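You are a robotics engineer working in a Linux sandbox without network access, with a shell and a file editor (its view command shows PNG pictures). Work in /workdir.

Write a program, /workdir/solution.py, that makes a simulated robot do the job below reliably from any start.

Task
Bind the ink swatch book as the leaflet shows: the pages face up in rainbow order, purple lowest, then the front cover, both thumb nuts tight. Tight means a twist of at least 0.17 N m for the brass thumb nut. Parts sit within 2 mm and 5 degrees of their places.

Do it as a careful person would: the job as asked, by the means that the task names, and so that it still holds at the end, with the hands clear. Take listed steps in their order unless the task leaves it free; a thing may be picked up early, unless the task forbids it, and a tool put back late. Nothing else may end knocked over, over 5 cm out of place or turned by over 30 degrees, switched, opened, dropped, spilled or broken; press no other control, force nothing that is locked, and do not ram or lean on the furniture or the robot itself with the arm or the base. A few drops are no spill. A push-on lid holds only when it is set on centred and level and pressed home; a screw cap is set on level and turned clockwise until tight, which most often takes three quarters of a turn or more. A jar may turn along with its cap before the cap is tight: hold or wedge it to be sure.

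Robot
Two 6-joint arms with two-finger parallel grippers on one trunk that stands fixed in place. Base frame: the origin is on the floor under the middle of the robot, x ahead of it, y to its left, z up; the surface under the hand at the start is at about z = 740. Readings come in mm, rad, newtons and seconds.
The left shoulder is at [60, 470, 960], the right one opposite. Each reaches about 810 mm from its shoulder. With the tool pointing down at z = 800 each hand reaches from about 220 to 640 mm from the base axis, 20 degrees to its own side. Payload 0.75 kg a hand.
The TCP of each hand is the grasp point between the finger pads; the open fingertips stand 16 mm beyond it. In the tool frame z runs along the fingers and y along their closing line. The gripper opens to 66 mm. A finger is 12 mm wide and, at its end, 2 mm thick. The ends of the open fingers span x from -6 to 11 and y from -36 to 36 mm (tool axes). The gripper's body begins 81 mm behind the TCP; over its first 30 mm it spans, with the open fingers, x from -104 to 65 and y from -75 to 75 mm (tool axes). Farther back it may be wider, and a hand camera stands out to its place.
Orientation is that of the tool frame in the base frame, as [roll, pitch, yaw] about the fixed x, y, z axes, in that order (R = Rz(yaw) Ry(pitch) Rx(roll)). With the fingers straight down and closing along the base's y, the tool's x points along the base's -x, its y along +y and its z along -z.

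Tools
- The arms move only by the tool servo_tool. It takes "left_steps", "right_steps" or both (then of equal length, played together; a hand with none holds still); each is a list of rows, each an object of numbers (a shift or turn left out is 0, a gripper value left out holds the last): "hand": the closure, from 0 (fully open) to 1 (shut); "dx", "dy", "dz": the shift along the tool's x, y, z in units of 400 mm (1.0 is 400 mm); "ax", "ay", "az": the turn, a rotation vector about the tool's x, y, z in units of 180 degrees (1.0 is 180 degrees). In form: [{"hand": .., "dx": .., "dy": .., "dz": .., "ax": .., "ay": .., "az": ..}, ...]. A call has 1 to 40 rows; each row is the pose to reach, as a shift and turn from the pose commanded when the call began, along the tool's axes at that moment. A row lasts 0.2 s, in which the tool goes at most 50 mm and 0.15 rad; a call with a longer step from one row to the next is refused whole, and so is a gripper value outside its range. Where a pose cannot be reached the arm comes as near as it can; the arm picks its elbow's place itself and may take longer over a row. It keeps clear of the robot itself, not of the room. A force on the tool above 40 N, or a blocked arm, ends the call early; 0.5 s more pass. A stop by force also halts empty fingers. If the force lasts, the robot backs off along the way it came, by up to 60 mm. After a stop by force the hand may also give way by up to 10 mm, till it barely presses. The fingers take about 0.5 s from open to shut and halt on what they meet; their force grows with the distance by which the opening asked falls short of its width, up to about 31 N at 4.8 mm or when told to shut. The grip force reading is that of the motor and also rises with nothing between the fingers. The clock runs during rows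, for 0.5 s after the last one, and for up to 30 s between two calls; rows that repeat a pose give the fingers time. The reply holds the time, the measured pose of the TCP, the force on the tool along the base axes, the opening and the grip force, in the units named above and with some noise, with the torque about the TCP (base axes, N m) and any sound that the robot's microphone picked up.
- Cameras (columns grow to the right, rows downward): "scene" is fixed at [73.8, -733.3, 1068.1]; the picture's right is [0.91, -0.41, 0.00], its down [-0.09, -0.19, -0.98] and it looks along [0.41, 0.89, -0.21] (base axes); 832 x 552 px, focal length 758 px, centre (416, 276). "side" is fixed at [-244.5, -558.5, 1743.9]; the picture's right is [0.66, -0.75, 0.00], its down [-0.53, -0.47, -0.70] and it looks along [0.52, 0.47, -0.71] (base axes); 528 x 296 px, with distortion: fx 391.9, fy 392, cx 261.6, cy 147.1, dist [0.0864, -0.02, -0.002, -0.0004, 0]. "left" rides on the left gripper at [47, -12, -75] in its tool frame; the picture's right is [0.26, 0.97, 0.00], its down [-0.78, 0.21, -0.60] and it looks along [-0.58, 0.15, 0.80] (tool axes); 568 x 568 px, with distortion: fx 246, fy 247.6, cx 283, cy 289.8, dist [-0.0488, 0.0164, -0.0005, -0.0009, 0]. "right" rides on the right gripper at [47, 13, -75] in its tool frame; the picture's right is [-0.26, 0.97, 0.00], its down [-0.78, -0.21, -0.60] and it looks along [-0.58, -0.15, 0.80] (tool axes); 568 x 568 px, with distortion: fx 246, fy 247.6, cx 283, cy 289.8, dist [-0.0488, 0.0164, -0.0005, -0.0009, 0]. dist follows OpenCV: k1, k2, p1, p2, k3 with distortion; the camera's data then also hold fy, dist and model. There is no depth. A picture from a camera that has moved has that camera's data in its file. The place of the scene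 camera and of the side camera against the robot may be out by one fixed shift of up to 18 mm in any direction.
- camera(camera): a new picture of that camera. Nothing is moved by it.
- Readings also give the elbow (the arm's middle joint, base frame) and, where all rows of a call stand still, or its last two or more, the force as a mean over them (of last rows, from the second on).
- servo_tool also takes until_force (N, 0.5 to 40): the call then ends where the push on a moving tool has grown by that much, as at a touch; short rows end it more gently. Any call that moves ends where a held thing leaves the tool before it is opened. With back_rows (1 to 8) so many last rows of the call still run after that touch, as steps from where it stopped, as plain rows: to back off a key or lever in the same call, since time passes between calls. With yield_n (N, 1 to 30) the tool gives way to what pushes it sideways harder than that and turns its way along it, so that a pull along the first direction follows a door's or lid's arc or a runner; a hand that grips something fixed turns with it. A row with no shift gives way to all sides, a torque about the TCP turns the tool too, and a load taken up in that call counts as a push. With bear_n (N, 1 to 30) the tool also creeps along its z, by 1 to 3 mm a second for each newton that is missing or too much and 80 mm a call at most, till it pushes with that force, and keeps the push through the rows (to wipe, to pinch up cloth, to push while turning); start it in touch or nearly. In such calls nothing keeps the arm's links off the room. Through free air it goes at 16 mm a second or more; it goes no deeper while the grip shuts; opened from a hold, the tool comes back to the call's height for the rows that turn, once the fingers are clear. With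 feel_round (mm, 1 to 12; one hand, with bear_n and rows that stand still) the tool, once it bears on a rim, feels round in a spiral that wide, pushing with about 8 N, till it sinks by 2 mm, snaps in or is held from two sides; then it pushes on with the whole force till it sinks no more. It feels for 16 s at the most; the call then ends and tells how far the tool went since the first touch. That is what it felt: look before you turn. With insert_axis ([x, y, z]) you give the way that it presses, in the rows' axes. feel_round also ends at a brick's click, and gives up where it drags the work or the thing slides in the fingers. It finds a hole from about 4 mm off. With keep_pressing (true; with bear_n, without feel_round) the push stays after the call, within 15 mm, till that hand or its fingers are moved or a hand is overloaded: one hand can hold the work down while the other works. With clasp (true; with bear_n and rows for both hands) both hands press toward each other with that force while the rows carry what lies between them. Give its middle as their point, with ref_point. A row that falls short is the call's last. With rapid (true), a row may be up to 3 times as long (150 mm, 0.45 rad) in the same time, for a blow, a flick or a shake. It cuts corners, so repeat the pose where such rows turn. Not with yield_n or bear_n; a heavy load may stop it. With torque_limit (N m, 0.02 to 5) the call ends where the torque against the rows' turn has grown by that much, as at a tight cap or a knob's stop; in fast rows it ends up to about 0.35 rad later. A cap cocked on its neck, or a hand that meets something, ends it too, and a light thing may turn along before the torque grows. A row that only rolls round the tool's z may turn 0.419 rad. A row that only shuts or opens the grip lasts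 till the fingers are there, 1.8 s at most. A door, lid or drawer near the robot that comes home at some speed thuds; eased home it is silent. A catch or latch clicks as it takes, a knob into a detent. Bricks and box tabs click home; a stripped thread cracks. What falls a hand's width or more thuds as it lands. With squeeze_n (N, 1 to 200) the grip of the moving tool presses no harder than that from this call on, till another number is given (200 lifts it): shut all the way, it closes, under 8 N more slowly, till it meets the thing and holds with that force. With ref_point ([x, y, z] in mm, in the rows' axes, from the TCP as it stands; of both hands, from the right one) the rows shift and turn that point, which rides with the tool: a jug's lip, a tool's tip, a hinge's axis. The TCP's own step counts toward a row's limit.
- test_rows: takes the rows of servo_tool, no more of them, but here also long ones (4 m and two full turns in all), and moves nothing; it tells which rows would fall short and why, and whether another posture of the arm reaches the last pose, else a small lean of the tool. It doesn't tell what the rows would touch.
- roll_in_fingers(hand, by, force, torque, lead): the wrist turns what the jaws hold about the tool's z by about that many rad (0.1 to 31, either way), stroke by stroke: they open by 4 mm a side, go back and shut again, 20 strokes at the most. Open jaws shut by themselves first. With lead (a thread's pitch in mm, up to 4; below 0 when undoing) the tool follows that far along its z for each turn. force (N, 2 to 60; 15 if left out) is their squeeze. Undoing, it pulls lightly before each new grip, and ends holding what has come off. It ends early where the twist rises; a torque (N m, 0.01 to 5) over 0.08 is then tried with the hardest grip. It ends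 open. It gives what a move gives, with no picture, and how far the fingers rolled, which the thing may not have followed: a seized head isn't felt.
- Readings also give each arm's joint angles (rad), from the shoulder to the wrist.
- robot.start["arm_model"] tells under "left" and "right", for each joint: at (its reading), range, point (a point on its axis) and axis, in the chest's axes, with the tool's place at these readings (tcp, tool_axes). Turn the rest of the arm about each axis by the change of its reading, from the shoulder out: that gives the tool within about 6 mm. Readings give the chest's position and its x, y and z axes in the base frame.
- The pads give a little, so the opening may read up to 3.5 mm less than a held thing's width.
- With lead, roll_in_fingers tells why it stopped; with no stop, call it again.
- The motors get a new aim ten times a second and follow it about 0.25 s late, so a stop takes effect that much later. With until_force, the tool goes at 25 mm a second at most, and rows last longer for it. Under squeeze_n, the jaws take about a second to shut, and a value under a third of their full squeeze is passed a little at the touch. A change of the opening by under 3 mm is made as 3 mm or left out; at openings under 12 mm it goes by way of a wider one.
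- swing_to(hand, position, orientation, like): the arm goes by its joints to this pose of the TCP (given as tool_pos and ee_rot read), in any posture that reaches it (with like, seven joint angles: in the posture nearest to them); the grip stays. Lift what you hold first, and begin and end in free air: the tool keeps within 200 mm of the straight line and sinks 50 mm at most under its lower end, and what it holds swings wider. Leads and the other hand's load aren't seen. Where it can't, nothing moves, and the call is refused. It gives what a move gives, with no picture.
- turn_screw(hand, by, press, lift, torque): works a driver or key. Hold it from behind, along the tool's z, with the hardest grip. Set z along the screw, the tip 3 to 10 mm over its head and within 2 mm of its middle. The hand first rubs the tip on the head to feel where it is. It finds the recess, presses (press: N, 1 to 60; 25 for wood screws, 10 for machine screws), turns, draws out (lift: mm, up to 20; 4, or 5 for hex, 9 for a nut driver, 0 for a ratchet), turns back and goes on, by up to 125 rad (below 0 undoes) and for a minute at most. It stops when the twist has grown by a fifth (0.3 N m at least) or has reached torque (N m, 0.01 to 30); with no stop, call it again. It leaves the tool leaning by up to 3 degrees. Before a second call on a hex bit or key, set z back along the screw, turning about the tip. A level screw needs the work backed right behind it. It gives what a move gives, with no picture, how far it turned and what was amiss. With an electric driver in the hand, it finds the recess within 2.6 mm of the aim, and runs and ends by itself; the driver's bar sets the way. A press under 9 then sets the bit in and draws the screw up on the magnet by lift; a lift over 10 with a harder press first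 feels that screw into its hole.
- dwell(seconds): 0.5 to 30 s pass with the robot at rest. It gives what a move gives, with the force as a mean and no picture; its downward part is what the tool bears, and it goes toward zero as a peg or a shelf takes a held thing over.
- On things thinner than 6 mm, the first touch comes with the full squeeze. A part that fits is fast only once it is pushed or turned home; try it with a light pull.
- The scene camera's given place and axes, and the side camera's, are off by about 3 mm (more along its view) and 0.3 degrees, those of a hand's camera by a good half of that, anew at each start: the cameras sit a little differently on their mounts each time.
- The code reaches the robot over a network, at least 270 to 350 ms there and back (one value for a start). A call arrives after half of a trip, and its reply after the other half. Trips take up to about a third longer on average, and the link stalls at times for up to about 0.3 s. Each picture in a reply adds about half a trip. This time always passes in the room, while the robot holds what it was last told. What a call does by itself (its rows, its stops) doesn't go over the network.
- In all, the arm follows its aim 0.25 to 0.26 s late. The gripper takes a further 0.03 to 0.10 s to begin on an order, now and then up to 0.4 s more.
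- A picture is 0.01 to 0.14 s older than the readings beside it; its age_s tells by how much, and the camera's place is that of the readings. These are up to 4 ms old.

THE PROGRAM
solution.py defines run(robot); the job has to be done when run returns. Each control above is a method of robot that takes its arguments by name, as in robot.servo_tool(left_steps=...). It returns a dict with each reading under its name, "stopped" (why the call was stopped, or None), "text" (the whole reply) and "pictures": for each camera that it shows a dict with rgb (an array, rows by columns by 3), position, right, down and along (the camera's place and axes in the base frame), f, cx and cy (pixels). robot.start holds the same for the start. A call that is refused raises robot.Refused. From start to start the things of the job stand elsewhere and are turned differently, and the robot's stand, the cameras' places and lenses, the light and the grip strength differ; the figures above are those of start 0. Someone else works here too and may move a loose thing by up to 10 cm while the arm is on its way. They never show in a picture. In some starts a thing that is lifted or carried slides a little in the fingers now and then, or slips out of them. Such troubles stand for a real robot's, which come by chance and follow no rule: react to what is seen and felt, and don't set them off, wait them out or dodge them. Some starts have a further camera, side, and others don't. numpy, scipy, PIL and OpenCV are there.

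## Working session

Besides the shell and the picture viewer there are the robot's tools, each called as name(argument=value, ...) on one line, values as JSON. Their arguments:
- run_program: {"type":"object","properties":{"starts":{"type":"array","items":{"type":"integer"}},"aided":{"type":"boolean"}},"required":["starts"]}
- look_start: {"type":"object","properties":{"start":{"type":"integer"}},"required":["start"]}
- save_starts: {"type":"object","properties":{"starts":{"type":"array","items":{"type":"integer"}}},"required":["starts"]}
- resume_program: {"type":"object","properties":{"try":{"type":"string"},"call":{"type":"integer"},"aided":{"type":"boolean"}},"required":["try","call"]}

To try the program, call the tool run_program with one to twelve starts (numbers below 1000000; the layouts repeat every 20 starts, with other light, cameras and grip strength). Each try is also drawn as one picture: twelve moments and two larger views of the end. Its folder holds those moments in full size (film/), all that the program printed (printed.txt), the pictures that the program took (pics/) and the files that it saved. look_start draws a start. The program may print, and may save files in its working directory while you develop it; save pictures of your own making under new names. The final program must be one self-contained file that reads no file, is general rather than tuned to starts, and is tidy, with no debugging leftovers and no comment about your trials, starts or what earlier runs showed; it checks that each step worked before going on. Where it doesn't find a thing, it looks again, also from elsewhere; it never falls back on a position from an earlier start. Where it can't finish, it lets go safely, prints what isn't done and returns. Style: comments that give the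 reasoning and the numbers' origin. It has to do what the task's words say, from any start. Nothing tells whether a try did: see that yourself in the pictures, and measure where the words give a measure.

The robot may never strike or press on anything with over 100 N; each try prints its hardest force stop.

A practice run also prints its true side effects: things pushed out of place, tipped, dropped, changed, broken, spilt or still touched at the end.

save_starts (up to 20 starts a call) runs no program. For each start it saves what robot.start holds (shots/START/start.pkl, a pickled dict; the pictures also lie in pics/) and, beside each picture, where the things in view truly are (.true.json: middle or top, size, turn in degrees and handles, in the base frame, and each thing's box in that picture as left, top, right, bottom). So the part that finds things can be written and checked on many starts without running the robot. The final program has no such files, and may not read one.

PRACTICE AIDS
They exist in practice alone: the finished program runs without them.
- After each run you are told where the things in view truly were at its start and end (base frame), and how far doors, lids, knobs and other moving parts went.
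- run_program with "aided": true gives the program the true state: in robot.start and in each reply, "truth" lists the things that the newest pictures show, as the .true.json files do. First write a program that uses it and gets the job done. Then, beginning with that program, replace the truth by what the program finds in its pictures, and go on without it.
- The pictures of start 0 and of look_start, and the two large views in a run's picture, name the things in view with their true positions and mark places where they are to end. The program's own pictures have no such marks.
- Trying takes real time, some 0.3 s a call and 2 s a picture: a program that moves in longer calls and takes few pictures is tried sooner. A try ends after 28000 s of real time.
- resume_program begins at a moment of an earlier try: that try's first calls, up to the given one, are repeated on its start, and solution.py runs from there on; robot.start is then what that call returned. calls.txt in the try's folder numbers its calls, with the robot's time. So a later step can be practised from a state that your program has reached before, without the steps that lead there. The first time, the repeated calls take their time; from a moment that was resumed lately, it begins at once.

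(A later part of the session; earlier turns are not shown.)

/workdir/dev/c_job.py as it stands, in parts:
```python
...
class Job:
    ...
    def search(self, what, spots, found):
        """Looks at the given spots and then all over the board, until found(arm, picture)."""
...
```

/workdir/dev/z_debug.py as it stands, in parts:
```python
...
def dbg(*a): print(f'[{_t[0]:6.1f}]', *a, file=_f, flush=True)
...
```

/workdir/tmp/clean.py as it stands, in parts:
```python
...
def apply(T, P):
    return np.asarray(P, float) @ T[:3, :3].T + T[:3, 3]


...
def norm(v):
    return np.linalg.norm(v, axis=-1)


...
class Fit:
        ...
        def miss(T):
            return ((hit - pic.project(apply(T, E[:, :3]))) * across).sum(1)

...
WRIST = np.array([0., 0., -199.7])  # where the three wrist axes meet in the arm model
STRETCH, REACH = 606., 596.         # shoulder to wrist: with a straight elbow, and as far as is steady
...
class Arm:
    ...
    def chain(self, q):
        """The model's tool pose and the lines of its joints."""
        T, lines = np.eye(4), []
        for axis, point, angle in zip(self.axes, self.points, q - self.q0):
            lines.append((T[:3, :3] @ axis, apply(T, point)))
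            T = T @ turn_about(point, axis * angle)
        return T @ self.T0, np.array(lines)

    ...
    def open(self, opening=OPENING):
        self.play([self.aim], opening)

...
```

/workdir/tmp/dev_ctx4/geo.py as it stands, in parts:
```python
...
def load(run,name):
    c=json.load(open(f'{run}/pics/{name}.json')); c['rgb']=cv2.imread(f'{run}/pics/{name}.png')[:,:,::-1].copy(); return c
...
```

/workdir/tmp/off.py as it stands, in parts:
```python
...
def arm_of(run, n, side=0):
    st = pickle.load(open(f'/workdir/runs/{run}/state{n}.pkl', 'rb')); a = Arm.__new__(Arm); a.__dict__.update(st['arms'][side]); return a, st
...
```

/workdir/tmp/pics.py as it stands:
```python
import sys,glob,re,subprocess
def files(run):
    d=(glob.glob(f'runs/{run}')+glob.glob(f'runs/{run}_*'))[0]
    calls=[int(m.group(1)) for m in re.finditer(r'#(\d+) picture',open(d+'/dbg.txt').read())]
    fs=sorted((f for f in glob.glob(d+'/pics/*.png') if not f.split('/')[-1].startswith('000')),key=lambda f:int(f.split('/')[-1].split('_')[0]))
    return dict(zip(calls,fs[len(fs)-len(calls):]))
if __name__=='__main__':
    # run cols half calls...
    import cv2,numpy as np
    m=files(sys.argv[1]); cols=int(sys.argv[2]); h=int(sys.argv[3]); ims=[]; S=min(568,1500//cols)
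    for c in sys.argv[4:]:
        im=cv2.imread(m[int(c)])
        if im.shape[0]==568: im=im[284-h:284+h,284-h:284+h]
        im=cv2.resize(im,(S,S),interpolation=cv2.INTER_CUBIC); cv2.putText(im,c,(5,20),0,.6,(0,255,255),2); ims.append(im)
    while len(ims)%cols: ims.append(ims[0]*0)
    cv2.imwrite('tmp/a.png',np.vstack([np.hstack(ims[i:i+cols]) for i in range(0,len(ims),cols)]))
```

```bash
cd /workdir && cat dev/a_vision.py
```

```text
"""Bind the ink swatch book: thread six pages and the cover on the posts, then screw on both nuts.

The hand cameras do all the measuring. Edge models of the parts are fitted to their pictures, and
the same fits calibrate the arms, whose readings are some degrees and millimetres off.
Units are mm, rad, N and N m; a pose is a 4 x 4 matrix.
"""
from itertools import product, takewhile

import cv2
import numpy as np
from scipy.spatial.transform import Rotation

# ------------------------------------------------------------------------------------- the parts
# Sizes are measured from close pictures of the parts. Each frame lies in the middle of the part's
# top face, z up; for pages and book, x points to the bound edge and y runs along it.
ORDER = ('purple', 'blue', 'green', 'yellow', 'orange', 'red', 'cover')  # bottom to top
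TAB = dict(zip(ORDER, (-52.5, -31.5, -10.5, 10.5, 31.5, 52.5, None)))    # y of the 18 x 8 index tab
TINT = dict(zip(ORDER, ((.48, .31, .61), (.25, .38, .65), (.42, .53, .27), (.94, .78, .24),
                        (.89, .50, .19), (.73, .25, .23), (.61, .48, .34))))  # RGB over label white
HALF_X, HALF_Y, THICK = 24., 63., 3.
HOLES = np.array([(14., 40., 0.), (14., -40., 0.)])
HOLE_R, POST_R, POST_H = 3.6, 2.9, 34.
SHANK_H, TAPER_H = 21., 31.7  # on a post: where its brass end begins, and where that starts to taper
LABEL = (-20.2, 4., -50., 50.)
NUT_R, NUT_H, KNURL_H, BOSS_R, BORE_R = 12.45, 14., 10., 7., 3.2  # a twelve-sided knurl on a round boss
NUT_WAIST = np.array([0., 0., -KNURL_H / 2])
PAGE_TOP, BOOK_TOP = 13., 15.  # over the board: a page on its rest, the back cover in its cradle
BOARD_Z = 750.                 # a 10 mm board on the 740 mm table; a first guess only
UP = np.array([0., 0., 1.])
DEG = np.pi / 180


# -------------------------------------------------------------------------------------- geometry
def pose(p=(0, 0, 0), R=np.eye(3)):
    T = np.eye(4)
    T[:3, :3], T[:3, 3] = R, p
    return T


def rot(v):
    return cv2.Rodrigues(np.array(v, float))[0]


def rotvec(T):
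    return Rotation.from_matrix(T[:3, :3]).as_rotvec()


def axes(x, y, z):
    """The rotation nearest to three rounded axes."""
    return Rotation.from_matrix(np.array([x, y, z]).T).as_matrix()


def inv(T):
    return pose(-T[:3, :3].T @ T[:3, 3], T[:3, :3].T)


def apply(T, P):
    return np.asarray(P, float) @ T[:3, :3].T + T[:3, 3]


def apply_all(T, P):
    """The points P under each of many poses."""
    return P @ np.swapaxes(T[..., :3, :3], -1, -2) + T[..., None, :3, 3]


def twist(v):
    return pose(v[:3], rot(v[3:]))


def turn_about(point, v):
    R = rot(v)
    return pose(point - R @ point, R)


def gap(A, B):
    """The shift and turn, in base axes, from pose B to pose A."""
    return np.r_[(A - B)[:3, 3], rotvec(A[:3, :3] @ B[:3, :3].T)]


def norm(v):
    return np.linalg.norm(v, axis=-1)


def unit(v):
    return np.asarray(v, float) / (norm(v)[..., None] + 1e-12)


def raised(T, dz):
    return pose(UP * dz) @ T


def flat(p, yaw=0.):
    return pose(p, rot(UP * yaw))


def yaw_of(T):
    return np.arctan2(T[1, 0], T[0, 0])


def tilt_of(T):
    return np.arccos(np.clip(T[2, 2], -1, 1))


# -------------------------------------------------------------------------------------- pictures
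class Picture:
    def __init__(self, shot):
        # A slight blur takes out the grain without moving edges.
        self.img = cv2.GaussianBlur(np.asarray(shot['rgb'], np.float32), (0, 0), 0.6)
        self.f = np.array([shot['f'], shot.get('fy', shot['f'])])
        self.c = np.array([shot['cx'], shot['cy']])
        self.dist = np.array(shot.get('dist', np.zeros(5)), float)
        self.given = pose(shot['position'], axes(shot['right'], shot['down'], shot['along']))
        self.free = np.ones(self.img.shape[:2], np.float32)  # 0 where the fingers block the view

    def project(self, P):
        """Pixels of points in the camera's frame; far outside for those it cannot see."""
        ahead = P[..., 2] > 5
        z = np.where(ahead, P[..., 2], 1.)
        x, y = P[..., 0] / z, P[..., 1] / z
        r2 = x * x + y * y
        k1, k2, p1, p2, k3 = self.dist
        g = 1 + r2 * (k1 + r2 * (k2 + r2 * k3))
        uv = np.stack([x * g + 2 * p1 * x * y + p2 * (r2 + 2 * x * x),
                       y * g + 2 * p2 * x * y + p1 * (r2 + 2 * y * y)], -1)
        return np.where((ahead & (r2 < 4))[..., None], uv * self.f + self.c, -1000.)

    def rays(self, uv):
        K = np.array([[self.f[0], 0, self.c[0]], [0, self.f[1], self.c[1]], [0, 0, 1]])
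        xy = cv2.undistortPoints(np.array(uv, float).reshape(-1, 1, 2), K, self.dist)[:, 0]
        return np.c_[xy, np.ones(len(xy))]

    def on_plane(self, camera, uv, z):
        """Where the rays through these pixels meet a level plane."""
        d = self.rays(uv) @ camera[:3, :3].T
        return camera[:3, 3] + d * ((z - camera[2, 3]) / np.minimum(d[:, 2:], -1e-3))

    def sample(self, uv, img=None):
        grid = np.asarray(uv, np.float32).reshape(len(uv), -1, 2)
        out = cv2.remap(self.img if img is None else img, grid, None, cv2.INTER_LINEAR)
        return out[:, 0] if uv.ndim == 2 else out

    def shows(self, uv):
        return self.sample(uv, self.free) > 0.99

    def colours(self, T, P):
        uv = self.project(apply(T, P))
        return self.sample(uv)[self.shows(uv)]

    def mask_nut(self, T):
        """Leaves out what a nut at about this pose hides."""
        outline = np.vstack([ring(-UP * h, NUT_R + 1.5, ANY)[:, :3] for h in (-1, NUT_H)])
        uv = self.project(apply(T, outline))
        if uv.min() > -999:
            cv2.fillConvexPoly(self.free, cv2.convexHull(np.int32(uv)), 0)

    def mask_fingers(self, mount, opening):
        """Casts every other ray through the two tapered fingers, grown by a millimetre."""
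        h, w = self.free.shape
        d = self.rays(np.mgrid[:w:2, :h:2].T) @ mount[:3, :3].T
        hit = np.zeros(len(d), bool)
        for back in np.arange(0., 78., 2.):
            reach = (TIP[2] + 1 - back - mount[2, 3]) / np.maximum(d[:, 2:], 1e-3)
            x, y = (mount[:2, 3] + d[:, :2] * reach).T
            side = np.abs(y) - opening / 2
            hit |= ((np.abs(x - TIP[0]) < TIP_HALF + 0.7 + 0.22 * back)
                    & (side > -0.7) & (side < 3.6 + 0.45 * back))
        hit = (hit | (d[:, 2] < 0.42)).reshape(-1, (w + 1) // 2).astype(np.uint8)
        self.free = 1. - np.float32(cv2.dilate(cv2.resize(hit, (w, h)), np.ones((3, 3))))


# ----------------------------------------------------------------------------------- edge models
# A model has one row per edge point: place, tangent, direction into the part, kind of contrast.
# RIM is a top edge that only shows where the side face under it is turned away from the camera.
ANY, RIM, WHITE, DARK, BLACK, BRASS = range(6)
TIP, TIP_HALF = np.array([3.35, 0., 16.]), 4.75  # middle and half width of the fingers' ends


def line(a, b, kind, inward=None, step=2.5):
    a, b = np.array(a, float), np.array(b, float)
    length, along = norm(b - a), unit(b - a)
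    at = np.linspace(1.5, length - 1.5, max(2, int(length / step)))  # corners are blurred
    rest = np.r_[along, np.cross(UP, along) if inward is None else inward, kind]
    return np.c_[a + at[:, None] * along, np.tile(rest, (len(at), 1))]


def ring(middle, radius, kind, n=16):
    a = np.arange(n) * 2 * np.pi / n
    out = np.c_[np.cos(a), np.sin(a), np.zeros(n)]
    return np.c_[middle + radius * out, np.cross(UP, out), -out, np.full(n, kind)]


def box(x0, x1, y0, y1, kind, step=2.5):
    c = [(x0, y0, 0), (x1, y0, 0), (x1, y1, 0), (x0, y1, 0)]
    return np.vstack([line(c[i - 1], c[i], kind, step=step) for i in range(4)])


def facing(E, eye):
    """Which of these edges have their outside toward the eye."""
    return ((eye - E[:, :3]) * E[:, 6:9]).sum(1) < 0


def finger_edges():
    """The open fingers' outline: ends 66 mm apart, flanks that widen by 0.2 mm per mm."""
    return np.vstack([edge for s in (-1, 1) for edge in (
        line((-1.4, 33 * s, 16), (8.1, 33 * s, 16), BLACK, (0, 0, -1), 1.2),
        line((-1.4, 33 * s, 16), (-9., 33 * s, -20), BLACK, (1, 0, 0)),
        line((8.1, 35.9 * s, 16), (13.4, 44.5 * s, -8), BLACK, (-1, 0, 0)))])


def page_edges(name='cover'):
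    rim = box(-HALF_X, HALF_X, -HALF_Y, HALF_Y, RIM)
    if TAB[name] is not None:
        rim = rim[(rim[:, 0] > 0.1 - HALF_X) | (np.abs(rim[:, 1] - TAB[name]) > 11)]
    return np.vstack([rim, box(*LABEL, WHITE)] + [ring(hole, HOLE_R, DARK) for hole in HOLES])


def post_edges(eye, foot, hole):
    """The flanks and far rim of a post, above the height foot. Its tapered tip adds no outline."""
    side = np.cross(UP, unit((eye - hole) * (1, 1, 0)))
    rim = ring(hole + UP * TAPER_H, POST_R, BRASS, 24)
    parts = ((foot, SHANK_H, ANY), (max(foot, SHANK_H), TAPER_H + 1.5, BRASS))
    return np.vstack([rim[~facing(rim, eye)]] + [
        line(hole + s * POST_R * side + UP * a, hole + s * POST_R * side + UP * b, kind, -s * side, 1.2)
        for s in (-1, 1) for a, b, kind in parts if b > a + 3])


def book_edges(eye):
    """The posts, and the four pale cradle corners that lie flush round the bare back cover.

    The cover's own rim is left out: it hardly shows against the shaded board.
    """
    corner = np.array([(12.4, 63.5), (24.5, 63.5), (24.5, 51.3), (30.3, 51.3), (30.3, 69.2), (12.4, 69.2)])
    edges = [post_edges(eye, 0., hole) for hole in HOLES]
    for sx, sy in product((1, -1), repeat=2):
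        c = np.c_[corner * (sx, sy), np.zeros(6)][::sx * sy]
        edges += [line(c[i - 1], c[i], WHITE, step=2.) for i in range(6)]
    return np.vstack(edges)


def nut_edges(eye):
    """The edges of knurl, boss and bore, and the knurl's outline, as far as the nut does not hide them."""
    c = ring(UP * 0, NUT_R, ANY, 12)[:, :3]
    flanks = c[np.argsort(c @ np.cross(UP, eye))[[0, -1]]]
    E = np.vstack([line(c[i - 1] - UP * h, c[i] - UP * h, ANY, step=2.) for i in range(12) for h in (0, KNURL_H)]
                  + [line(corner, corner - UP * KNURL_H, ANY, step=2.) for corner in flanks]
                  + [ring(-UP * h, r, ANY, 12) for h, r in ((0, BORE_R), (NUT_H, BORE_R), (NUT_H, BOSS_R))])
    sight = unit(eye - E[:, :3])
    across = np.cross(sight, E[:, 3:6])
    E[:, 6:9] = unit(across)
    P = E[:, None, :3] + sight[:, None] * np.arange(1, 25)[:, None]
    radius = np.where(P[..., 2] > -KNURL_H, NUT_R - 0.3, BOSS_R)
    hidden = ((np.abs(P[..., 2] + NUT_H / 2) < NUT_H / 2) & (norm(P[..., :2]) < radius)).any(1)
    return E[~hidden & (norm(across) > 0.65)]  # an edge seen end-on is a mere blur


def blueness(rgb):
    """Under 0.4 for brass, lit or shaded; about 0.6 for the wood and the covers."""
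    return rgb[..., 2] / (rgb[..., :2].mean(-1) + 1)


def contrast(outside, inside, kind):
    """The step across an edge, scaled to about grey levels."""
    step = inside - outside
    return np.select([kind == WHITE, kind == DARK, kind == BLACK, kind == BRASS],
                     [1.7 * (inside.min(-1) - outside.min(-1)), -step.sum(-1) / 1.7,
                      outside.max(-1) - inside.max(-1), step[..., 1] - step[..., 2]],
                     norm(step))


def find_edges(pic, T, E, reach):
    """Looks up to reach pixels across each model edge for the contrast that belongs there."""
    uv = pic.project(apply(T, E[:, :3]))
    along = unit(pic.project(apply(T, E[:, :3] + 0.2 * E[:, 3:6])) - uv)
    across = along[:, ::-1] * (-1, 1)
    inward = pic.project(apply(T, E[:, :3] + 0.2 * E[:, 6:9])) - uv
    across *= np.where((inward * across).sum(1) < 0, -1, 1)[:, None]
    at = np.arange(-reach - 1.5, reach + 1.6, 0.5)
    grid = uv[:, None] + at[:, None] * across[:, None]
    profile = sum(pic.sample(grid + k * along[:, None]) for k in (-1, 0, 1)) / 3
    G = contrast(profile[:, :-2], profile[:, 2:], E[:, 9:])
    light = profile.max(2)  # the fingers stay under 105 of 255 in any light
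    G *= (E[:, 9:] != BLACK) | (np.c_[light[:, 5:], light[:, -3:]] < 105)
    peaks = G[:, 1:-1] * (G[:, 1:-1] >= G[:, :-2]) * (G[:, 1:-1] > G[:, 2:])
    k = np.argmax(peaks * np.exp(-0.5 * (at[2:-2] / reach) ** 2), 1)
    rows = np.arange(len(E))
    a, b, c = (G[rows, k + i] for i in range(3))
    offset = at[k + 2] + 0.25 * np.clip((a - c) / np.minimum(a - 2 * b + c, -1e-6), -1, 1)
    eye = inv(T)[:3, 3]
    seen = pic.shows(grid[:, [0, len(at) // 2, -1]]).all(1)
    seen &= (E[:, 9] != RIM) | (((eye - E[:, :3]) * E[:, 6:9]).sum(1) > -0.08 * eye[2])
    weight = np.minimum(b / 20, 1) * (seen & (peaks[rows, k] > 5))  # 5 grey levels is just grain
    return uv + offset[:, None] * across, across, weight, seen


class Fit:
    """The pose T (model to camera) that lays a model's edges on the picture's.

    The search narrows in each round, and far hits count less and less. sigma says how far the
    pose may stray from the guess, along and about the model's axes.
    """
    FREE = (1e3, 1e3, 1e3, .15, .15, 1.)

    def __init__(self, pic, guess, E, reaches=(7, 5, 3, 2, 2), sigma=FREE):
        T, prior = guess, np.diag(np.array(sigma) ** -2.)

        def miss(T):
            return ((hit - pic.project(apply(T, E[:, :3]))) * across).sum(1)

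        for reach in reaches:
            hit, across, weight, seen = find_edges(pic, T, E, reach)
            for _ in range(3):
                r = miss(T)
                J = np.stack([(r - miss(T @ twist(e))) / e.sum()
                              for e in np.diag([.01] * 3 + [1e-4] * 3)], 1)
                w = 4 * weight / (1 + (4 * r / reach) ** 2) ** 2  # a clear edge is good to 0.5 px
                w *= np.abs(J).max(1) < 1e5
                back = inv(T) @ guess
                H = J.T @ (J * w[:, None]) + prior
                T = T @ twist(np.linalg.solve(H, J.T @ (w * r) + prior @ np.r_[back[:3, 3], rotvec(back)]))
        self.T, self.cov = T, np.linalg.inv(H)
        self.matched = (weight > 0) & (np.abs(miss(T)) < 0.8)
        self.seen = seen.sum()
        self.share = self.matched.sum() / max(self.seen, 1)


def sweep(pic, T, E, shifts, width):
    """How well a model fits at each of many shifts, by the contrast width mm to either side."""
    uv = [pic.project(apply(T, shifts[:, None] + E[:, :3] + s * width * E[:, 6:9])) for s in (-1, 1)]
    score = np.clip(contrast(pic.sample(uv[0]), pic.sample(uv[1]), E[:, 9]) / 25, -1, 1)
    return (score * pic.shows(uv[0]) * pic.shows(uv[1])).mean(1)


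def lattice(*ranges):
    return np.array(list(product(*ranges)), float)


# ----------------------------------------------------------------------------- finding the parts
MARGIN = np.r_[lattice((-14, -4, 6), (-56.5, 56.5), [0]), lattice([14], range(-28, 29, 14), [0])]


def blobs(mask, smallest):
    contours, tree = cv2.findContours(np.uint8(mask), cv2.RETR_CCOMP, cv2.CHAIN_APPROX_SIMPLE)
    return [cv2.convexHull(c)[:, 0].astype(np.float32) for i, c in enumerate(contours)
            if tree[0, i, 3] < 0 and cv2.contourArea(c) > smallest]


def corners(hull):
    """Drops a hull's least corners until four are left; None unless they keep most of its area."""
    P = hull
    while len(P) > 4:
        a, b = np.roll(P, 1, 0) - P, np.roll(P, -1, 0) - P
        P = np.delete(P, np.argmin(np.abs(a[:, 0] * b[:, 1] - a[:, 1] * b[:, 0])), 0)
    return P if len(P) == 4 and cv2.contourArea(P) > 0.85 * cv2.contourArea(hull) else None


def label_guesses(pic, camera, level):
    """Page poses from white 24 x 100 patches in a plain margin, best first, for any brightness."""
    white, guesses = pic.img.min(2), []
    for threshold in range(60, 250, 15):
        for quad in map(corners, blobs(white > threshold, 100)):
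            if quad is None:
                continue
            P = pic.on_plane(camera, quad, level)
            sides = np.roll(P, -1, 0) - P
            short, long = sorted([(sides[0] - sides[2]) / 2, (sides[1] - sides[3]) / 2], key=norm)
            aspect = norm(long) / max(norm(short), 1)
            if not (70 < norm(long) < 150 and 2.8 < aspect < 6.2):
                continue
            middle = camera[:3, 3] + (P.mean(0) - camera[:3, 3]) * 100 / norm(long)
            for s in (1, -1):  # the wide margin tells which way round the page lies
                T = inv(camera) @ flat(middle, np.arctan2(-s * long[0], s * long[1])) @ pose((8.1, 0, 0))
                margin = pic.sample(pic.project(apply(T, MARGIN)))
                spread = np.median(np.abs(margin[6:] - np.median(margin[:6], 0)).max(1))
                if spread < 35 and np.median(margin.min(1)) < threshold:
                    guesses.append((spread + 10 * abs(aspect - 4.13), T))
    return [T for _, T in sorted(guesses, key=lambda g: g[0])]


def label_white(pic, T):
    c = pic.colours(T, lattice((-17, -8, 1), range(-46, 47, 4), [0]))
    return np.median(c[c.min(1) >= np.percentile(c.min(1), 70)], 0)  # skips the printed leaves


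def page_name(pic, fit):
    """Names a well fitted page by its margin's hue; the nearest two hues are 0.18 apart."""
    margin = pic.colours(fit.T, MARGIN)
    if fit.share < 0.7 or fit.seen < 100 or len(margin) < 3:
        return None
    error = norm(unit(np.median(margin, 0) / label_white(pic, fit.T)) - unit(list(TINT.values())))
    return ORDER[np.argmin(error)] if error.min() < 0.13 else None


def find_pages(pic, camera, board):
    found, tried = {}, []
    for T in label_guesses(pic, camera, board + PAGE_TOP):
        sight = unit(apply(T, (-8, 0, 0)))
        if (any(norm(sight - unit(apply(f.T, (-8, 0, 0)))) < 0.03 for f in found.values())
                or sum(norm(sight - s) < 0.02 and T[:3, 0] @ x > 0 for s, x in tried) > 1):
            continue
        tried.append((sight, T[:3, 0]))
        fit = Fit(pic, T, page_edges())
        name = page_name(pic, fit)
        if name is None or abs((camera @ fit.T)[2, 3] - board - 20) > 50:
            continue
        # The leaflet's drawings fit the model too, but they lie on white paper.
        around = pic.colours(fit.T, box(-36, 36, -75, 75, ANY, 6)[:, :3]) / label_white(pic, fit.T)
        if np.mean(around.min(1) > 0.85) < 0.2 and (name not in found or fit.share > found[name].share):
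            found[name] = fit
    return found


def track_page(pic, guess, name):
    """Fits a page that should be within about 8 mm of a guess; None if it is not."""
    E = page_edges(name)
    for wide in (False, True):
        if wide:
            shifts = lattice(range(-6, 7, 2), range(-12, 13, 2), range(-6, 7, 3))
            guess = guess @ pose(shifts[np.argmax(sweep(pic, guess, E[::2], shifts, 1.3))])
        fit = Fit(pic, guess, E, (12, 8, 5, 3, 2, 2))
        if page_name(pic, fit) == name:
            return fit
    return None


def track_book(pic, guess):
    E = book_edges(inv(guess)[:3, 3])
    shifts = lattice(np.arange(-6, 7, 1.5), np.arange(-6, 7, 1.5), range(-6, 7, 3))
    guess = guess @ pose(shifts[np.argmax(sweep(pic, guess, E, shifts, 1.3))])
    fit = Fit(pic, guess, E, (4, 3, 2, 2), (1e3, 1e3, 5., .01, .01, 1.))
    return fit if fit.share > 0.65 and fit.seen > 130 else None


def track_posts(pic, page, height):
    """The book under a fitted page: the posts stand within the 0.6 mm play of its holes.

    The posts' lowest 4 mm stand against the dark holes and are left out.
    """
    guess = page.T @ pose(-UP * height)
    E = np.vstack([post_edges(inv(guess)[:3, 3], height + 4, hole) for hole in HOLES])
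    fit = Fit(pic, guess, E, (3, 2, 2), (.6, .6, .05, .001, .001, .005))
    fit.cov += page.cov
    return fit


def find_book(pic, camera, board, middle):
    """Sweeps an upright post over the board, then fits the book to pairs of them 80 mm apart."""
    spots = lattice(range(-150, 151, 2), range(-150, 151, 2), [0])
    origin = inv(camera) @ pose((*middle, board + BOOK_TOP))
    eye = inv(origin)[:3, 3]
    side = 6 * np.cross(UP, unit((eye - spots) * (1, 1, 0)))[:, None]
    axis = spots[:, None] + np.outer(np.linspace(2, POST_H - 2, 7), UP)
    blue = np.where(pic.free > 0, blueness(pic.img), 0)
    left, post, right = (pic.sample(pic.project(apply(origin, axis + s * side)), blue) for s in (-1, 0, 1))
    score = (np.clip(np.minimum(left, right) - post, 0, 0.3) * (post > 0)).mean(1)
    posts = []
    while len(posts) < 6 and score.max() > 0.08:
        posts.append(spots[score.argmax()])
        score[norm(spots - posts[-1]) < 12] = 0
    fits = []
    for a, b in product(posts, repeat=2):
        if abs(norm(a - b) - 80) < 12:
            guess = flat((a + b) / 2, np.arctan2(b[0] - a[0], a[1] - b[1])) @ pose((-HOLES[0, 0], 0, 0))
            fits.append(track_book(pic, origin @ guess))
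    return max(filter(None, fits), key=lambda f: f.share, default=None)


def track_nut(pic, guess, span=6., depth=4., tilt=.02):
    """Fits a nut within span mm sideways, depth mm along its axis and about tilt rad of a guess."""
    side = np.arange(-span, span + .1, 0.75)
    shifts = lattice(side, side, np.linspace(-depth, depth, 5))
    guess = guess @ pose(shifts[np.argmax(sweep(pic, guess, nut_edges(inv(guess)[:3, 3]), shifts, 0.8))])
    fit = max((Fit(pic, T, nut_edges(inv(T)[:3, 3]), (3, 2.5, 2, 2), (5., 5., depth, tilt, tilt, .2))
               for T in (guess, guess @ flat(UP * 0, 15 * DEG))), key=lambda f: f.share)
    fit.T = fit.T @ flat(UP * 0, -yaw_of(inv(guess) @ fit.T))  # only the fit cares where the corners are
    body = pic.colours(fit.T, ring(NUT_WAIST, 8., ANY)[:, :3])
    brass = len(body) > 4 and np.median(blueness(body)) < 0.5
    return fit if brass and fit.share > 0.7 and fit.seen > 30 else None


# A nut that has fallen may lie any way: upright, upside down, askew or on its rim.
LIES = [rot(UP * turn * DEG) @ rot((0, tilt * DEG, 0))
        for tilt, step in ((0, 360), (180, 360), (30, 60), (90, 30), (60, 45), (120, 45), (150, 60))
        for turn in range(0, 360, step)]


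def fallen(nut):
    """A slighter tilt is hard to tell from none, and the fingers take such a nut as it is."""
    return tilt_of(nut) > 22 * DEG


def nut_at(pic, camera, waist, span=3.):
    """Fits a nut near a place in whichever way it lies; the rarer ways have to fit more clearly."""
    best = None
    for k, R in enumerate(LIES):
        tilt, least = (.02, 0.7) if k < 2 else (.1, 0.85)
        fit = track_nut(pic, inv(camera) @ pose(waist, R) @ pose(-NUT_WAIST), span, 4., tilt)
        fit = fit and track_nut(pic, fit.T, 0.75, 1., tilt)  # once more: other edges show in the fitted lie
        if fit and fit.share > least and (not best or fit.share > best.share + 0.03 and fallen(camera @ fit.T)):
            best = fit
        if k and best and best.share > 0.88:
            break
    return best


def find_nuts(pic, camera, book):
    """Brass reflects hardly any blue: fits a nut to each such patch on or just before the board.

    From any side a nut is about 26 mm across. If it looks much larger than it would on the board,
    it lies on top of something.
    """
    blue, found, tried = blueness(pic.img), [], []
    for threshold in np.arange(0.2, 0.55, 0.08):
        for hull in blobs(blue < threshold, 80):
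            rays = unit(pic.rays(hull)) @ camera[:3, :3].T
            across = norm(rays[:, None] - rays)
            sight = unit(rays[list(np.unravel_index(across.argmax(), across.shape))].sum(0))
            by_size = 26 / across.max()
            by_level = (camera[2, 3] - (book[2] - BOOK_TOP + NUT_H - KNURL_H / 2)) / max(-sight[2], 0.1)
            waist = camera[:3, 3] + sight * (by_level if by_size > by_level - 15 else by_size)
            x, y, z = waist - book  # the leaflet, with its drawings of nuts, stands behind the board
            if (by_size < 1.3 * by_level and -250 < x < 140 and abs(y) < 300 and z < 45
                    and all(norm(waist - w) > 4 for w in tried)
                    and all(norm(np.cross(sight, (camera @ f.T - camera)[:3, 3])) > 16 for f in found)):
                tried.append(waist)
                found += filter(None, [nut_at(pic, camera, waist)])
    return found


def track_held(pic, mount, held, name):
    """Fits a part in the fingers, where it may have slid, or tipped about their closing line."""
    fits = []
    for tip in (0, 8, -8, 16, -16, 24, -24, 34, -34):
        guess = inv(mount) @ turn_about(TIP - 4 * UP, (0, tip * DEG, 0)) @ held
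        fits.append(track_nut(pic, guess, 4., 3.) if name == 'nut' else track_page(pic, guess, name))
        if fits[-1] and fits[-1].share > 0.8:
            break
    return max(filter(None, fits), key=lambda f: f.share, default=None)
```

```bash
cd /workdir && ls runs | tail -20; grep -n "CHECKPOINT 618" runs/019_start118/dbg.txt; awk '/CHECKPOINT 618/{f=1} f' runs/019_start118/dbg.txt | cut -c1-260 | head -90; cat runs/019_start118/printed.txt; cat tmp/off.py
```

```text
014_start36
014_start39
014_start47
015_start0
015_start1
015_start19
015_start3
015_start6
015_start7
016_start6
017_start6
018_start6
019_start101
019_start104
019_start107
019_start109
019_start111
019_start113
019_start118
019_start119
566:[1316.5] CHECKPOINT 618
[1316.5] CHECKPOINT 618
[1316.5] FASTEN [ 14. -40.   0.] [537.12  91.1  801.61]
[1322.1]   approach left [538.08  90.33 849.89] x 1 miss [ 0.83 -6.45  3.3  -1.29  0.22 -0.77] lag [ -3.16  -7.63  36.21  -0.71 -24.24  -9.53] #620 F [2.0, -1.3, 1.5] M [0.0, 0.06, -0.01] w 65.9 g 0.0
[1323.4]    #622 picture left
[1323.4]   nut_on False
[1323.4]     saw cover(0.91,[-0.   0.   0.1]) book(1.00,[-0.  0.  0.]) | marks 47
[1327.8]    #625 picture left
[1327.8]     saw cover(0.92,[ 0.1 -0.1  0.9]) | marks 47
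[1327.8]   nuts []
[1343.1]    #628 picture left
[1343.1]     saw cover(0.85,[-0.1  0.1  0.1]) | marks 47
[1343.1]   nuts []
[1357.4]    #631 picture left
[1357.4]     saw  | marks 47
[1357.4]   nuts ['[446.04 148.5  751.97] yaw 180.0 tilt [180.  -0.]']
[1368.7]   open went [-1.11  0.11 -0.9   0.05  0.24 -0.05] #633 F [-1.3, 0.3, 1.6] M [0.1, 0.02, 0.03] w 44.0 g 0.1
[1372.0]   approach left [441.7  151.61 791.02] x 1 miss [-17.66   1.46  10.29   0.85   4.4   -0.93] lag [ -9.91  32.37  17.44  39.29 -64.24 -49.53] #634 F [0.9, -0.2, 1.4] M [0.02, 0.05, -0.05] w 44.0 g 0.0
[1373.3]    #636 picture left
[1373.3]     saw  | marks 47
[1435.1] RECOVER <run_path>.Trouble: the left arm stays 133.0 mm off its aim
[1436.4]   open went [ 0.3 -0.4  0.3  0.  -0.   0. ] #652 F [-3.0, 2.2, 0.2] M [-0.05, -0.02, -0.05] w 65.9 g 0.1
[1436.4] CHECKPOINT 652
[1436.4] FASTEN [ 14. -40.   0.] [536.93  91.45 801.74]
[1446.6]    #654 servo_tool ['stops so far: 1, the hardest at 45 N', 'stopped in row 3 (left hand): the force on the tool passed its limit at 45 N (the readings are from after the stop); the commanded pose is now the measured one']
[1446.6] RECOVER <run_path>.Trouble: the left arm stopped: stopped in row 3 (left hand): the force on the tool passed its limit at 45 N (the readings are from after the stop); the commanded pose is now the measured one
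[1447.7]    #655 servo_tool ['stops so far: 1, the hardest at 45 N']
[1447.7]   open went [ 0.12 -0.06  0.01  0.03  0.15  0.04] #655 F [-3.3, 0.6, 7.1] M [0.1, 0.04, 0.05] w 65.3 g 0.1
[1447.7] CHECKPOINT 655
[1447.7] FASTEN [ 14. -40.   0.] [536.93  91.45 801.74]
[1449.3]    #656 servo_tool ['stops so far: 2, the hardest at 45 N', 'stopped in row 4 (left hand): the force on the tool passed its limit at 45 N (the readings are from after the stop); the commanded pose is now the measured one']
[1449.3] RECOVER <run_path>.Trouble: the left arm stopped: stopped in row 4 (left hand): the force on the tool passed its limit at 45 N (the readings are from after the stop); the commanded pose is now the measured one
[1450.4]    #657 servo_tool ['stops so far: 2, the hardest at 45 N']
[1450.4]   open went [ 1.21 -1.19  0.41  0.2  -0.08 -0.09] #657 F [-7.5, 1.4, 9.6] M [0.14, 0.2, 0.08] w 65.0 g 0.1
[1450.4] left [ 1.    0.06 -0.23 -1.39 -1.78 -2.1 ] [-0.45  0.2  -0.04] [ 0.26 -0.27 -0.03 -0.44 -0.19  0.01]
[1450.4] right [ 0.15 -0.   -0.2  -1.51  1.04  0.74] [ 0.45 -0.2  -0.21] [ 0.03 -0.16 -0.04  0.02  0.04  0.  ]
[1450.4] rests {'cover': [616.2, 130.5, 765.8], 'blue': [614.7, 320.2, 765.9], 'orange': [609.9, -58.9, 766.0], 'green': [433.4, -58.2, 765.2], 'red': [526.5, 321.2, 765.5], 'yellow': [437.2, 321.1, 765.3], 'purple': [527.8, -59.1, 765.5]}
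[1450.4] real 1235.0561263561249 calls 657
  trouble dropped on purpose
Done purple
  trouble dropped on purpose
Done blue
  trouble dropped on purpose
Done green
  trouble dropped on purpose
Done yellow
  trouble dropped on purpose
Done orange
  trouble dropped on purpose
Done red
  trouble dropped on purpose
Done cover
  trouble dropped on purpose
Done [14. 40.  0.]
  trouble dropped on purpose
  trouble the left arm stays 133.0 mm off its aim
  trouble the left arm stopped: stopped in row 3 (left hand): the force on the tool passed its limit at 45 N (the readings are from after the stop); the commanded pose is now the measured one
  trouble the left arm stopped: stopped in row 4 (left hand): the force on the tool passed its limit at 45 N (the readings are from after the stop); the commanded pose is now the measured one
FAILED [ 14. -40.   0.]
"""offline helpers: load pictures and state of a run"""
import sys, json, pickle, glob, cv2, numpy as np
sys.path.insert(0, '/workdir/tmp')
exec(open('/workdir/dev/a_vision.py').read() + open('/workdir/dev/b_arm.py').read() + open('/workdir/dev/c_job.py').read())
from pics import files
np.set_printoptions(precision=2, suppress=True, linewidth=200)
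def shot(f):
    d = json.load(open(f[:-4] + '.json')); d['rgb'] = cv2.imread(f)[..., ::-1]; return d
def arm_of(run, n, side=0):
    st = pickle.load(open(f'/workdir/runs/{run}/state{n}.pkl', 'rb')); a = Arm.__new__(Arm); a.__dict__.update(st['arms'][side]); return a, st
def at(run, call, arm):
    L = {n: r for n, _, _, r in pickle.load(open(f'/workdir/runs/{run}/log.pkl', 'rb'))}
    arm.take(L[call - 1]); pic = Picture(shot(files(run)[call])); pic.mask_fingers(arm.mount(), arm.width); return pic
def draw(pic, items, scale=2):
    im = cv2.resize(np.uint8(pic.img[..., ::-1] * (0.6 + 0.4 * pic.free[..., None])), None, fx=scale, fy=scale, interpolation=cv2.INTER_CUBIC)
    for T, E, m in items:
        uv = (pic.project(apply(T, E[:, :3])) + .5) * scale - .5
        for i, p in enumerate(uv): cv2.circle(im, tuple(np.int32(np.round(p))), 1, (0, 255, 0) if m is None or m[i] else (0, 0, 255), -1)
    return im
```

```bash
cd /workdir && cat > tmp/t20.py <<'E'
from off import *
L = pickle.load(open('/workdir/runs/019_start118/log.pkl','rb'))
for n,name,k,r in L:
    if 630<=n<=657:
        rows=k.get('left_steps')
        print(n,name,len(rows) if rows else '', r.get('time_s'), r.get('left_tool_pos'), r.get('left_joint angles'), [l for l in r['text'].split('\n') if l and not l.startswith(('left','right','chest','time_s','picture'))])
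a,st=arm_of('019_start118',618)
print(a.range, a.q0)
E
cd tmp && python3 t20.py
```

```text
630 dwell  1357.4 [476.0, 265.6, 874.4] [0.44, 0.52, 0.0, 1.452, 0.042, 1.237, 0.03] []
631 camera  None None None ['taken']
632 servo_tool 15 1367.5 [438.9, 151.7, 832.7] [0.705, 0.398, 0.0, 2.035, -0.962, 0.017, 1.101] []
633 servo_tool 1 1368.7 [438.7, 151.8, 832.4] [0.705, 0.398, 0.0, 2.037, -0.962, 0.017, 1.103] []
634 servo_tool 8 1372.0 [433.4, 159.2, 803.8] [0.709, 0.457, 0.0, 2.068, -2.688, 0.077, 2.838] []
635 dwell  1373.3 [432.9, 159.3, 803.4] [0.709, 0.457, 0.0, 2.07, -2.716, 0.079, 2.85] []
636 camera  None None None ['taken']
637 servo_tool 11 1375.2 [424.9, 158.6, 798.7] [0.714, 0.457, 0.0, 2.075, -2.81, 0.052, 2.957] []
638 servo_tool 8 1377.6 [428.5, 157.6, 789.0] [0.71, 0.492, 0.0, 2.066, -2.936, 0.089, 3.077] []
639 servo_tool 8 1380.0 [434.1, 158.4, 777.7] [0.71, 0.532, 0.0, 2.054, -2.834, 0.126, 2.974] []
640 servo_tool 14 1381.9 [425.8, 161.3, 778.0] [0.707, 0.513, 0.0, 2.044, -2.644, 0.024, 2.777] []
641 servo_tool 23 1382.9 [424.5, 161.2, 778.0] [0.707, 0.511, 0.0, 2.044, -2.606, 0.016, 2.737] []
642 servo_tool 21 1388.1 [427.2, 166.6, 782.0] [0.7, 0.497, 0.0, 2.058, -2.456, 0.033, -0.037] []
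643 servo_tool 37 1396.4 [421.1, 171.4, 780.5] [0.703, 0.489, 0.0, 2.03, -0.311, 0.101, 0.396] []
644 servo_tool 28 1402.8 [428.5, 142.1, 772.0] [0.73, 0.565, 0.0, 1.892, -0.023, 0.204, 2.831] []
645 servo_tool 40 1411.7 [367.8, 126.3, 768.0] [0.73, 0.531, 0.0, 2.018, 1.138, 0.288, 2.552] []
646 servo_tool 14 1415.3 [422.9, 127.9, 778.0] [0.759, 0.562, 0.0, 1.869, -0.031, 0.229, 2.876] []
647 servo_tool 40 1424.1 [365.8, 108.9, 774.2] [0.754, 0.536, 0.0, 1.99, 1.176, 0.297, 2.574] []
648 servo_tool 14 1427.7 [414.0, 105.9, 785.0] [0.801, 0.559, 0.0, 1.852, -0.017, 0.216, 2.927] []
649 servo_tool 8 1430.2 [405.0, 84.8, 792.5] [0.843, 0.56, 0.0, 1.82, -0.017, 0.236, 2.993] []
650 servo_tool 8 1432.7 [399.0, 62.4, 803.0] [0.88, 0.559, 0.0, 1.794, -0.028, 0.22, 2.991] []
651 servo_tool 8 1435.1 [392.1, 43.9, 813.8] [0.913, 0.557, 0.0, 1.761, -0.037, 0.236, 2.99] []
652 servo_tool 1 1436.4 [392.4, 43.5, 814.1] [0.913, 0.557, 0.0, 1.759, -0.037, 0.236, 2.99] []
653 servo_tool 40 1445.2 [449.3, 330.6, 799.6] [0.169, 0.4, 0.0, 2.389, 2.4, 0.56, 1.663] []
654 servo_tool 16 1446.6 [444.7, 328.9, 799.8] [0.159, 0.414, 0.0, 2.414, 2.421, 0.634, 1.489] ['stops so far: 1, the hardest at 45 N', 'stopped in row 3 (left hand): the force on the tool passed its limit at 45 N (the readings are from after the stop); the commanded pose is now the measured one']
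655 servo_tool 1 1447.7 [444.8, 328.8, 799.8] [0.159, 0.414, 0.0, 2.412, 2.417, 0.632, 1.492] ['stops so far: 1, the hardest at 45 N']
656 servo_tool 35 1449.3 [410.8, 356.5, 789.6] [0.031, 0.426, 0.0, 2.519, 2.295, 0.756, 1.489] ['stops so far: 2, the hardest at 45 N', 'stopped in row 4 (left hand): the force on the tool passed its limit at 45 N (the readings are from after the stop); the commanded pose is now the measured one']
657 servo_tool 1 1450.4 [412.0, 355.3, 790.0] [0.037, 0.424, 0.0, 2.515, 2.299, 0.75, 1.492] ['stops so far: 2, the hardest at 45 N']
[[-3.05  3.05]
 [-1.82  1.22]
 [ 0.03  3.11]
 [-3.05  3.05]
 [-1.83  2.2 ]
 [-3.05  3.05]] [ 1.04  0.14  1.34 -0.    1.68  1.04]
```

```bash
cd /workdir && cat > tmp/t21.py <<'E'
from off import *
import re,glob
lags=[];miss=[]
for f in glob.glob('/workdir/runs/01[3489]_*/dbg.txt'):
    if '118' in f: continue
    for l in open(f):
        m=re.search(r'approach .* miss \[(.*?)\] lag \[(.*?)\]',l)
        if m: miss.append(np.array(m.group(1).split(),float)); lags.append(np.array(m.group(2).split(),float))
lags=np.array(lags);miss=np.array(miss)
print(len(lags)); print(np.percentile(lags,[0,1,50,99,100],axis=0)); print(np.percentile(norm(miss[:,:3]),[50,90,99,99.9,100]))
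for f in sorted(glob.glob('/workdir/runs/01[489]_*/log.pkl')):
    L=pickle.load(open(f,'rb'))
    Q=np.array([r[s+'_joint angles'] for n,_,k,r in L for s in ('left','right') if s+'_joint angles' in r])
    print(f.split('/')[-2],Q.min(0),Q.max(0))
a,st=arm_of('019_start118',618)
rng=np.random.default_rng(0)
for k in range(8):
    q=np.array([rng.uniform(0,1),rng.uniform(0,1),rng.uniform(.5,2.2),rng.uniform(-1,1),rng.uniform(0,2),0.])
    T,lines=a.chain(q); out=apply(T,WRIST)-a.points[1]; d=norm(out)
    print(q, d, np.arcsin(lines[3,0][2]), np.arcsin(out[2]/d)-np.arccos(min(d/STRETCH,1)), np.arccos(lines[3,0]@T[:3,2]))
E
cd tmp && python3 t21.py
```

```text
1194
[[ -8.05 -16.98 -10.73 -18.79 -28.94 -21.76]
 [ -4.65 -14.13  -6.31 -15.66 -26.04 -14.74]
 [ -1.73   9.25   6.71  -2.13  -4.93  -1.92]
 [  5.08  19.31  40.01  13.74   3.73  13.33]
 [  5.71  24.19  49.23  17.16   7.78  16.47]]
[1.   2.97 7.83 9.52 9.71]
014_start20 [ 0.23 -0.17  0.    0.61 -0.15  0.61 -1.22] [1.14 1.11 0.   2.11 0.31 1.72 1.05]
014_start26 [ 0.22 -0.19  0.    0.6   0.    0.58 -1.03] [1.17 1.09 0.   2.14 0.22 1.61 0.93]
014_start28 [ 0.22 -0.18  0.    0.74 -0.    0.57 -1.29] [1.07 1.08 0.   2.25 0.43 1.6  0.87]
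014_start29 [ 0.2  -0.19  0.    0.61 -0.02  0.58 -1.13] [1.12 1.06 0.   2.14 0.18 1.56 0.96]
014_start31 [ 0.14 -0.17  0.    0.67 -0.13  0.53 -1.43] [1.01 1.11 0.   2.37 0.24 1.49 0.89]
014_start32 [ 0.24 -0.18  0.    0.68 -0.04  0.6  -2.  ] [1.08 1.11 0.   2.23 1.05 1.65 0.87]
014_start36 [ 0.21 -0.16  0.    0.64 -0.1   0.58 -1.59] [1.05 1.14 0.   2.31 0.64 1.38 0.9 ]
014_start39 [ 0.23 -0.18  0.    0.58 -0.21  0.58 -1.47] [1.06 1.15 0.   2.13 0.59 1.74 1.06]
014_start47 [ 0.15 -0.17  0.    0.6  -0.22  0.5  -2.26] [0.94 1.17 0.   2.12 0.98 1.61 0.93]
018_start6 [ 0.22 -0.17  0.    0.81 -0.07  0.3  -2.65] [1.15 1.06 0.   2.22 2.37 1.84 0.5 ]
019_start101 [ 0.19 -0.17  0.    0.54 -0.1   0.56 -1.33] [1.11 1.12 0.   2.27 0.38 1.61 0.89]
019_start104 [ 0.24 -0.17  0.    0.66 -0.02  1.05 -1.13] [0.85 1.1  0.   2.11 0.27 1.68 0.8 ]
019_start107 [ 0.24 -0.17  0.    0.58 -0.1   0.51 -1.92] [1.05 1.17 0.   2.12 0.73 1.74 1.05]
019_start109 [ 0.21 -0.18  0.    0.62 -0.48  0.48 -1.38] [1.19 1.1  0.   2.2  0.36 1.73 1.08]
019_start111 [ 0.14 -0.17  0.    0.64 -0.26  0.53 -1.51] [1.03 1.08 0.   2.37 0.34 1.62 0.79]
019_start113 [ 0.21 -0.18  0.    0.63 -0.04  0.8  -1.21] [1.11 1.12 0.   2.29 0.37 1.59 0.93]
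019_start118 [ 0.03 -0.17  0.    0.57 -2.94 -0.12 -1.73] [1.04 1.18 0.   2.52 2.42 1.68 3.08]
019_start119 [ 0.24 -0.17  0.    0.58 -0.07  0.53 -1.72] [1.05 1.16 0.   2.12 0.82 1.72 1.05]
[ 0.64  0.27  0.57 -0.97  1.63  0.  ] 595.279128594677 -0.7313663343185902 0.7314814304801789 1.5155418096005009
[0.91 0.61 1.74 0.09 1.87 0.  ] 434.0061608996075 0.7759718901340666 -0.7669103786776549 1.2719374983955214
[ 0.82  0.    1.96 -0.93  1.46  0.  ] 385.5572324807545 0.38951773122465405 -0.3783214998436931 1.682771358071118
[ 0.18  0.86  1.42 -0.4   0.85  0.  ] 495.8009195619033 0.7128549575004759 -0.7066842973955197 2.296707649782008
[0.03 0.12 1.64 0.29 1.23 0.  ] 454.644476745415 0.19353674239512936 -0.18547114022458444 1.9113119764582698
[0.38 1.   2.17 0.37 1.3  0.  ] 334.5608518054575 1.547770668651348 -1.5795175063433846 1.8411636630830122
[0.69 0.39 0.73 0.44 1.05 0.  ] 584.4568626713366 -0.4522225563732689 0.4541594339653104 2.0913735095458676
[0.31 0.49 2.01 0.87 0.72 0.  ] 372.82814644919733 0.9271566378197542 -0.9149641837430588 2.426491647768457
```

```bash
cd /workdir && awk '/CHECKPOINT 342/{f=1} f' runs/019_start101/dbg.txt | cut -c1-230 | head -50; grep -B3 -A0 "CHECKPOINT 342" runs/019_start101/dbg.txt | cut -c1-200; grep TRUTH runs/019_start101/dbg.txt | tail -2; tail -3 runs/019_start101/dbg.txt; cat tmp/pp.py
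```

```text
[ 697.5] CHECKPOINT 342
[ 697.5] BIND orange [472.04 -39.04 760.03] yaw -0.2 tilt [-0.12 11.07] book [427.11 139.7  767.38] yaw 0.5 tilt [0. 0.]
[ 697.5]   plan right [ -1. -52.   0.   0.] relay [340.92 -49.8  765.09] yaw 0.1 tilt [0. 0.]
[ 703.5]   approach right [471.88 -87.66 789.06] x 1 miss [ 1.2   1.08  0.97  0.4  -0.24 -0.06] lag [-1.52  5.96  8.53 -7.48 -1.84 -0.9 ] #344 F [0.7, 1.2, 0.8] M [-0.07, 0.1, -0.03] w 65.9 g 0.0
[ 704.8]    #346 picture right
[ 704.8]     saw orange(0.98,[ 0.  -1.7  2.8]) | marks 25
[ 708.0] RECOVER <run_path>.Trouble: the right hand has met something
[ 709.0]   open went [ 0.1   0.   -0.1  -0.01 -0.11  0.  ] #348 F [-3.7, -2.0, 10.0] M [-0.02, -0.22, -0.07] w 65.6 g 0.1
[ 709.0] CHECKPOINT 348
[ 709.0] BIND orange [472.11 -39.   759.93] yaw -0.2 tilt [-0.23 11.  ] book [427.12 139.78 767.45] yaw 0.5 tilt [0. 0.]
[ 709.0]   plan right [ -1. -52.   0.   0.] relay [340.93 -49.72 765.17] yaw 0.1 tilt [0. 0.]
[ 714.9]   approach right [471.96 -87.59 789.08] x 1 miss [ 0.49  0.93  0.15  0.36 -0.05 -0.09] lag [-1.22  6.05  8.56 -9.09 -0.07 -0.65] #350 F [1.0, 0.5, 1.0] M [-0.02, 0.06, -0.05] w 65.9 g 0.0
[ 716.2]    #352 picture right
[ 716.2]     saw orange(0.96,[ 0.  -1.7  2.9]) | marks 25
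[ 719.4] RECOVER <run_path>.Trouble: the right hand has met something
[ 720.4]   open went [ 0.1  0.1 -0.1  0.   0.   0. ] #354 F [-4.2, -2.7, 8.7] M [-0.02, -0.21, -0.04] w 65.6 g 0.1
[ 720.4] left [ 1.32  0.03  0.31 -4.84 -1.71  0.52] [ 0.69 -0.91  1.15] [ 0.34 -0.39  0.05 -0.35 -0.12 -0.  ]
[ 720.4] right [-0.15 -0.19 -0.42  1.62 -2.29 -3.47] [-0.69  0.91 -1.37] [-0.09 -0.2   0.04  0.1  -0.   -0.01]
[ 720.4] rests {'green': [340.9, -49.6, 765.2], 'purple': [428.5, -50.6, 765.4], 'red': [425.9, 329.2, 765.5], 'cover': [518.5, 141.1, 765.6], 'yellow': [339.2, 328.8, 765.1], 'orange': [516.1, -48.2, 765.5], 'blue': [514.5, 329.5
[ 720.4] real 607.0084414482117 calls 354
[ 693.3]     saw orange(0.96,[-0.  -1.5  2.9]) | marks 25
[ 696.5] RECOVER <run_path>.Trouble: the right hand has met something
[ 697.5]   open went [ 0.02 -0.    0.02  0.11 -0.   -0.12] #342 F [-0.8, 0.8, 13.3] M [-0.21, -0.31, -0.1] w 65.3 g 0.1
[ 697.5] CHECKPOINT 342
[ 535.4] TRUTH {'name': 'yellow swatch page', 'centre': [403.0, 205.0, 775.0], 'yaw': -90.0, 'tilt': 10, 'foot_top_z': [763.0, 787.0]}
[ 676.5] TRUTH {'name': 'orange swatch page', 'centre': [460.0, -44.0, 757.0], 'yaw': -90.0, 'tilt': 11, 'foot_top_z': [750.0, 763.0]}
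[ 720.4] right [-0.15 -0.19 -0.42  1.62 -2.29 -3.47] [-0.69  0.91 -1.37] [-0.09 -0.2   0.04  0.1  -0.   -0.01]
[ 720.4] rests {'green': [340.9, -49.6, 765.2], 'purple': [428.5, -50.6, 765.4], 'red': [425.9, 329.2, 765.5], 'cover': [518.5, 141.1, 765.6], 'yellow': [339.2, 328.8, 765.1], 'orange': [516.1, -48.2, 765.5], 'blue': [514.5, 329.5, 765.3]}
[ 720.4] real 607.0084414482117 calls 354
# usage: pp.py cols S  run:call[:x0,y0,size] ...
import sys,cv2,numpy as np
sys.path.insert(0,'/workdir/tmp')
from pics import files
cols=int(sys.argv[1]); S=int(sys.argv[2]); ims=[]
for a in sys.argv[3:]:
    p=a.split(':'); im=cv2.imread(files(p[0])[int(p[1])])
    if len(p)>2: x,y,s=map(int,p[2].split(',')); im=im[y:y+s,x:x+s]
    im=cv2.resize(im,(S,S),interpolation=cv2.INTER_CUBIC); cv2.putText(im,p[0][-7:]+' #'+p[1],(5,20),0,.6,(0,255,255),2); ims.append(im)
while len(ims)%cols: ims.append(ims[0]*0)
cv2.imwrite('/workdir/tmp/a.png',np.vstack([np.hstack(ims[i:i+cols]) for i in range(0,len(ims),cols)]))
```

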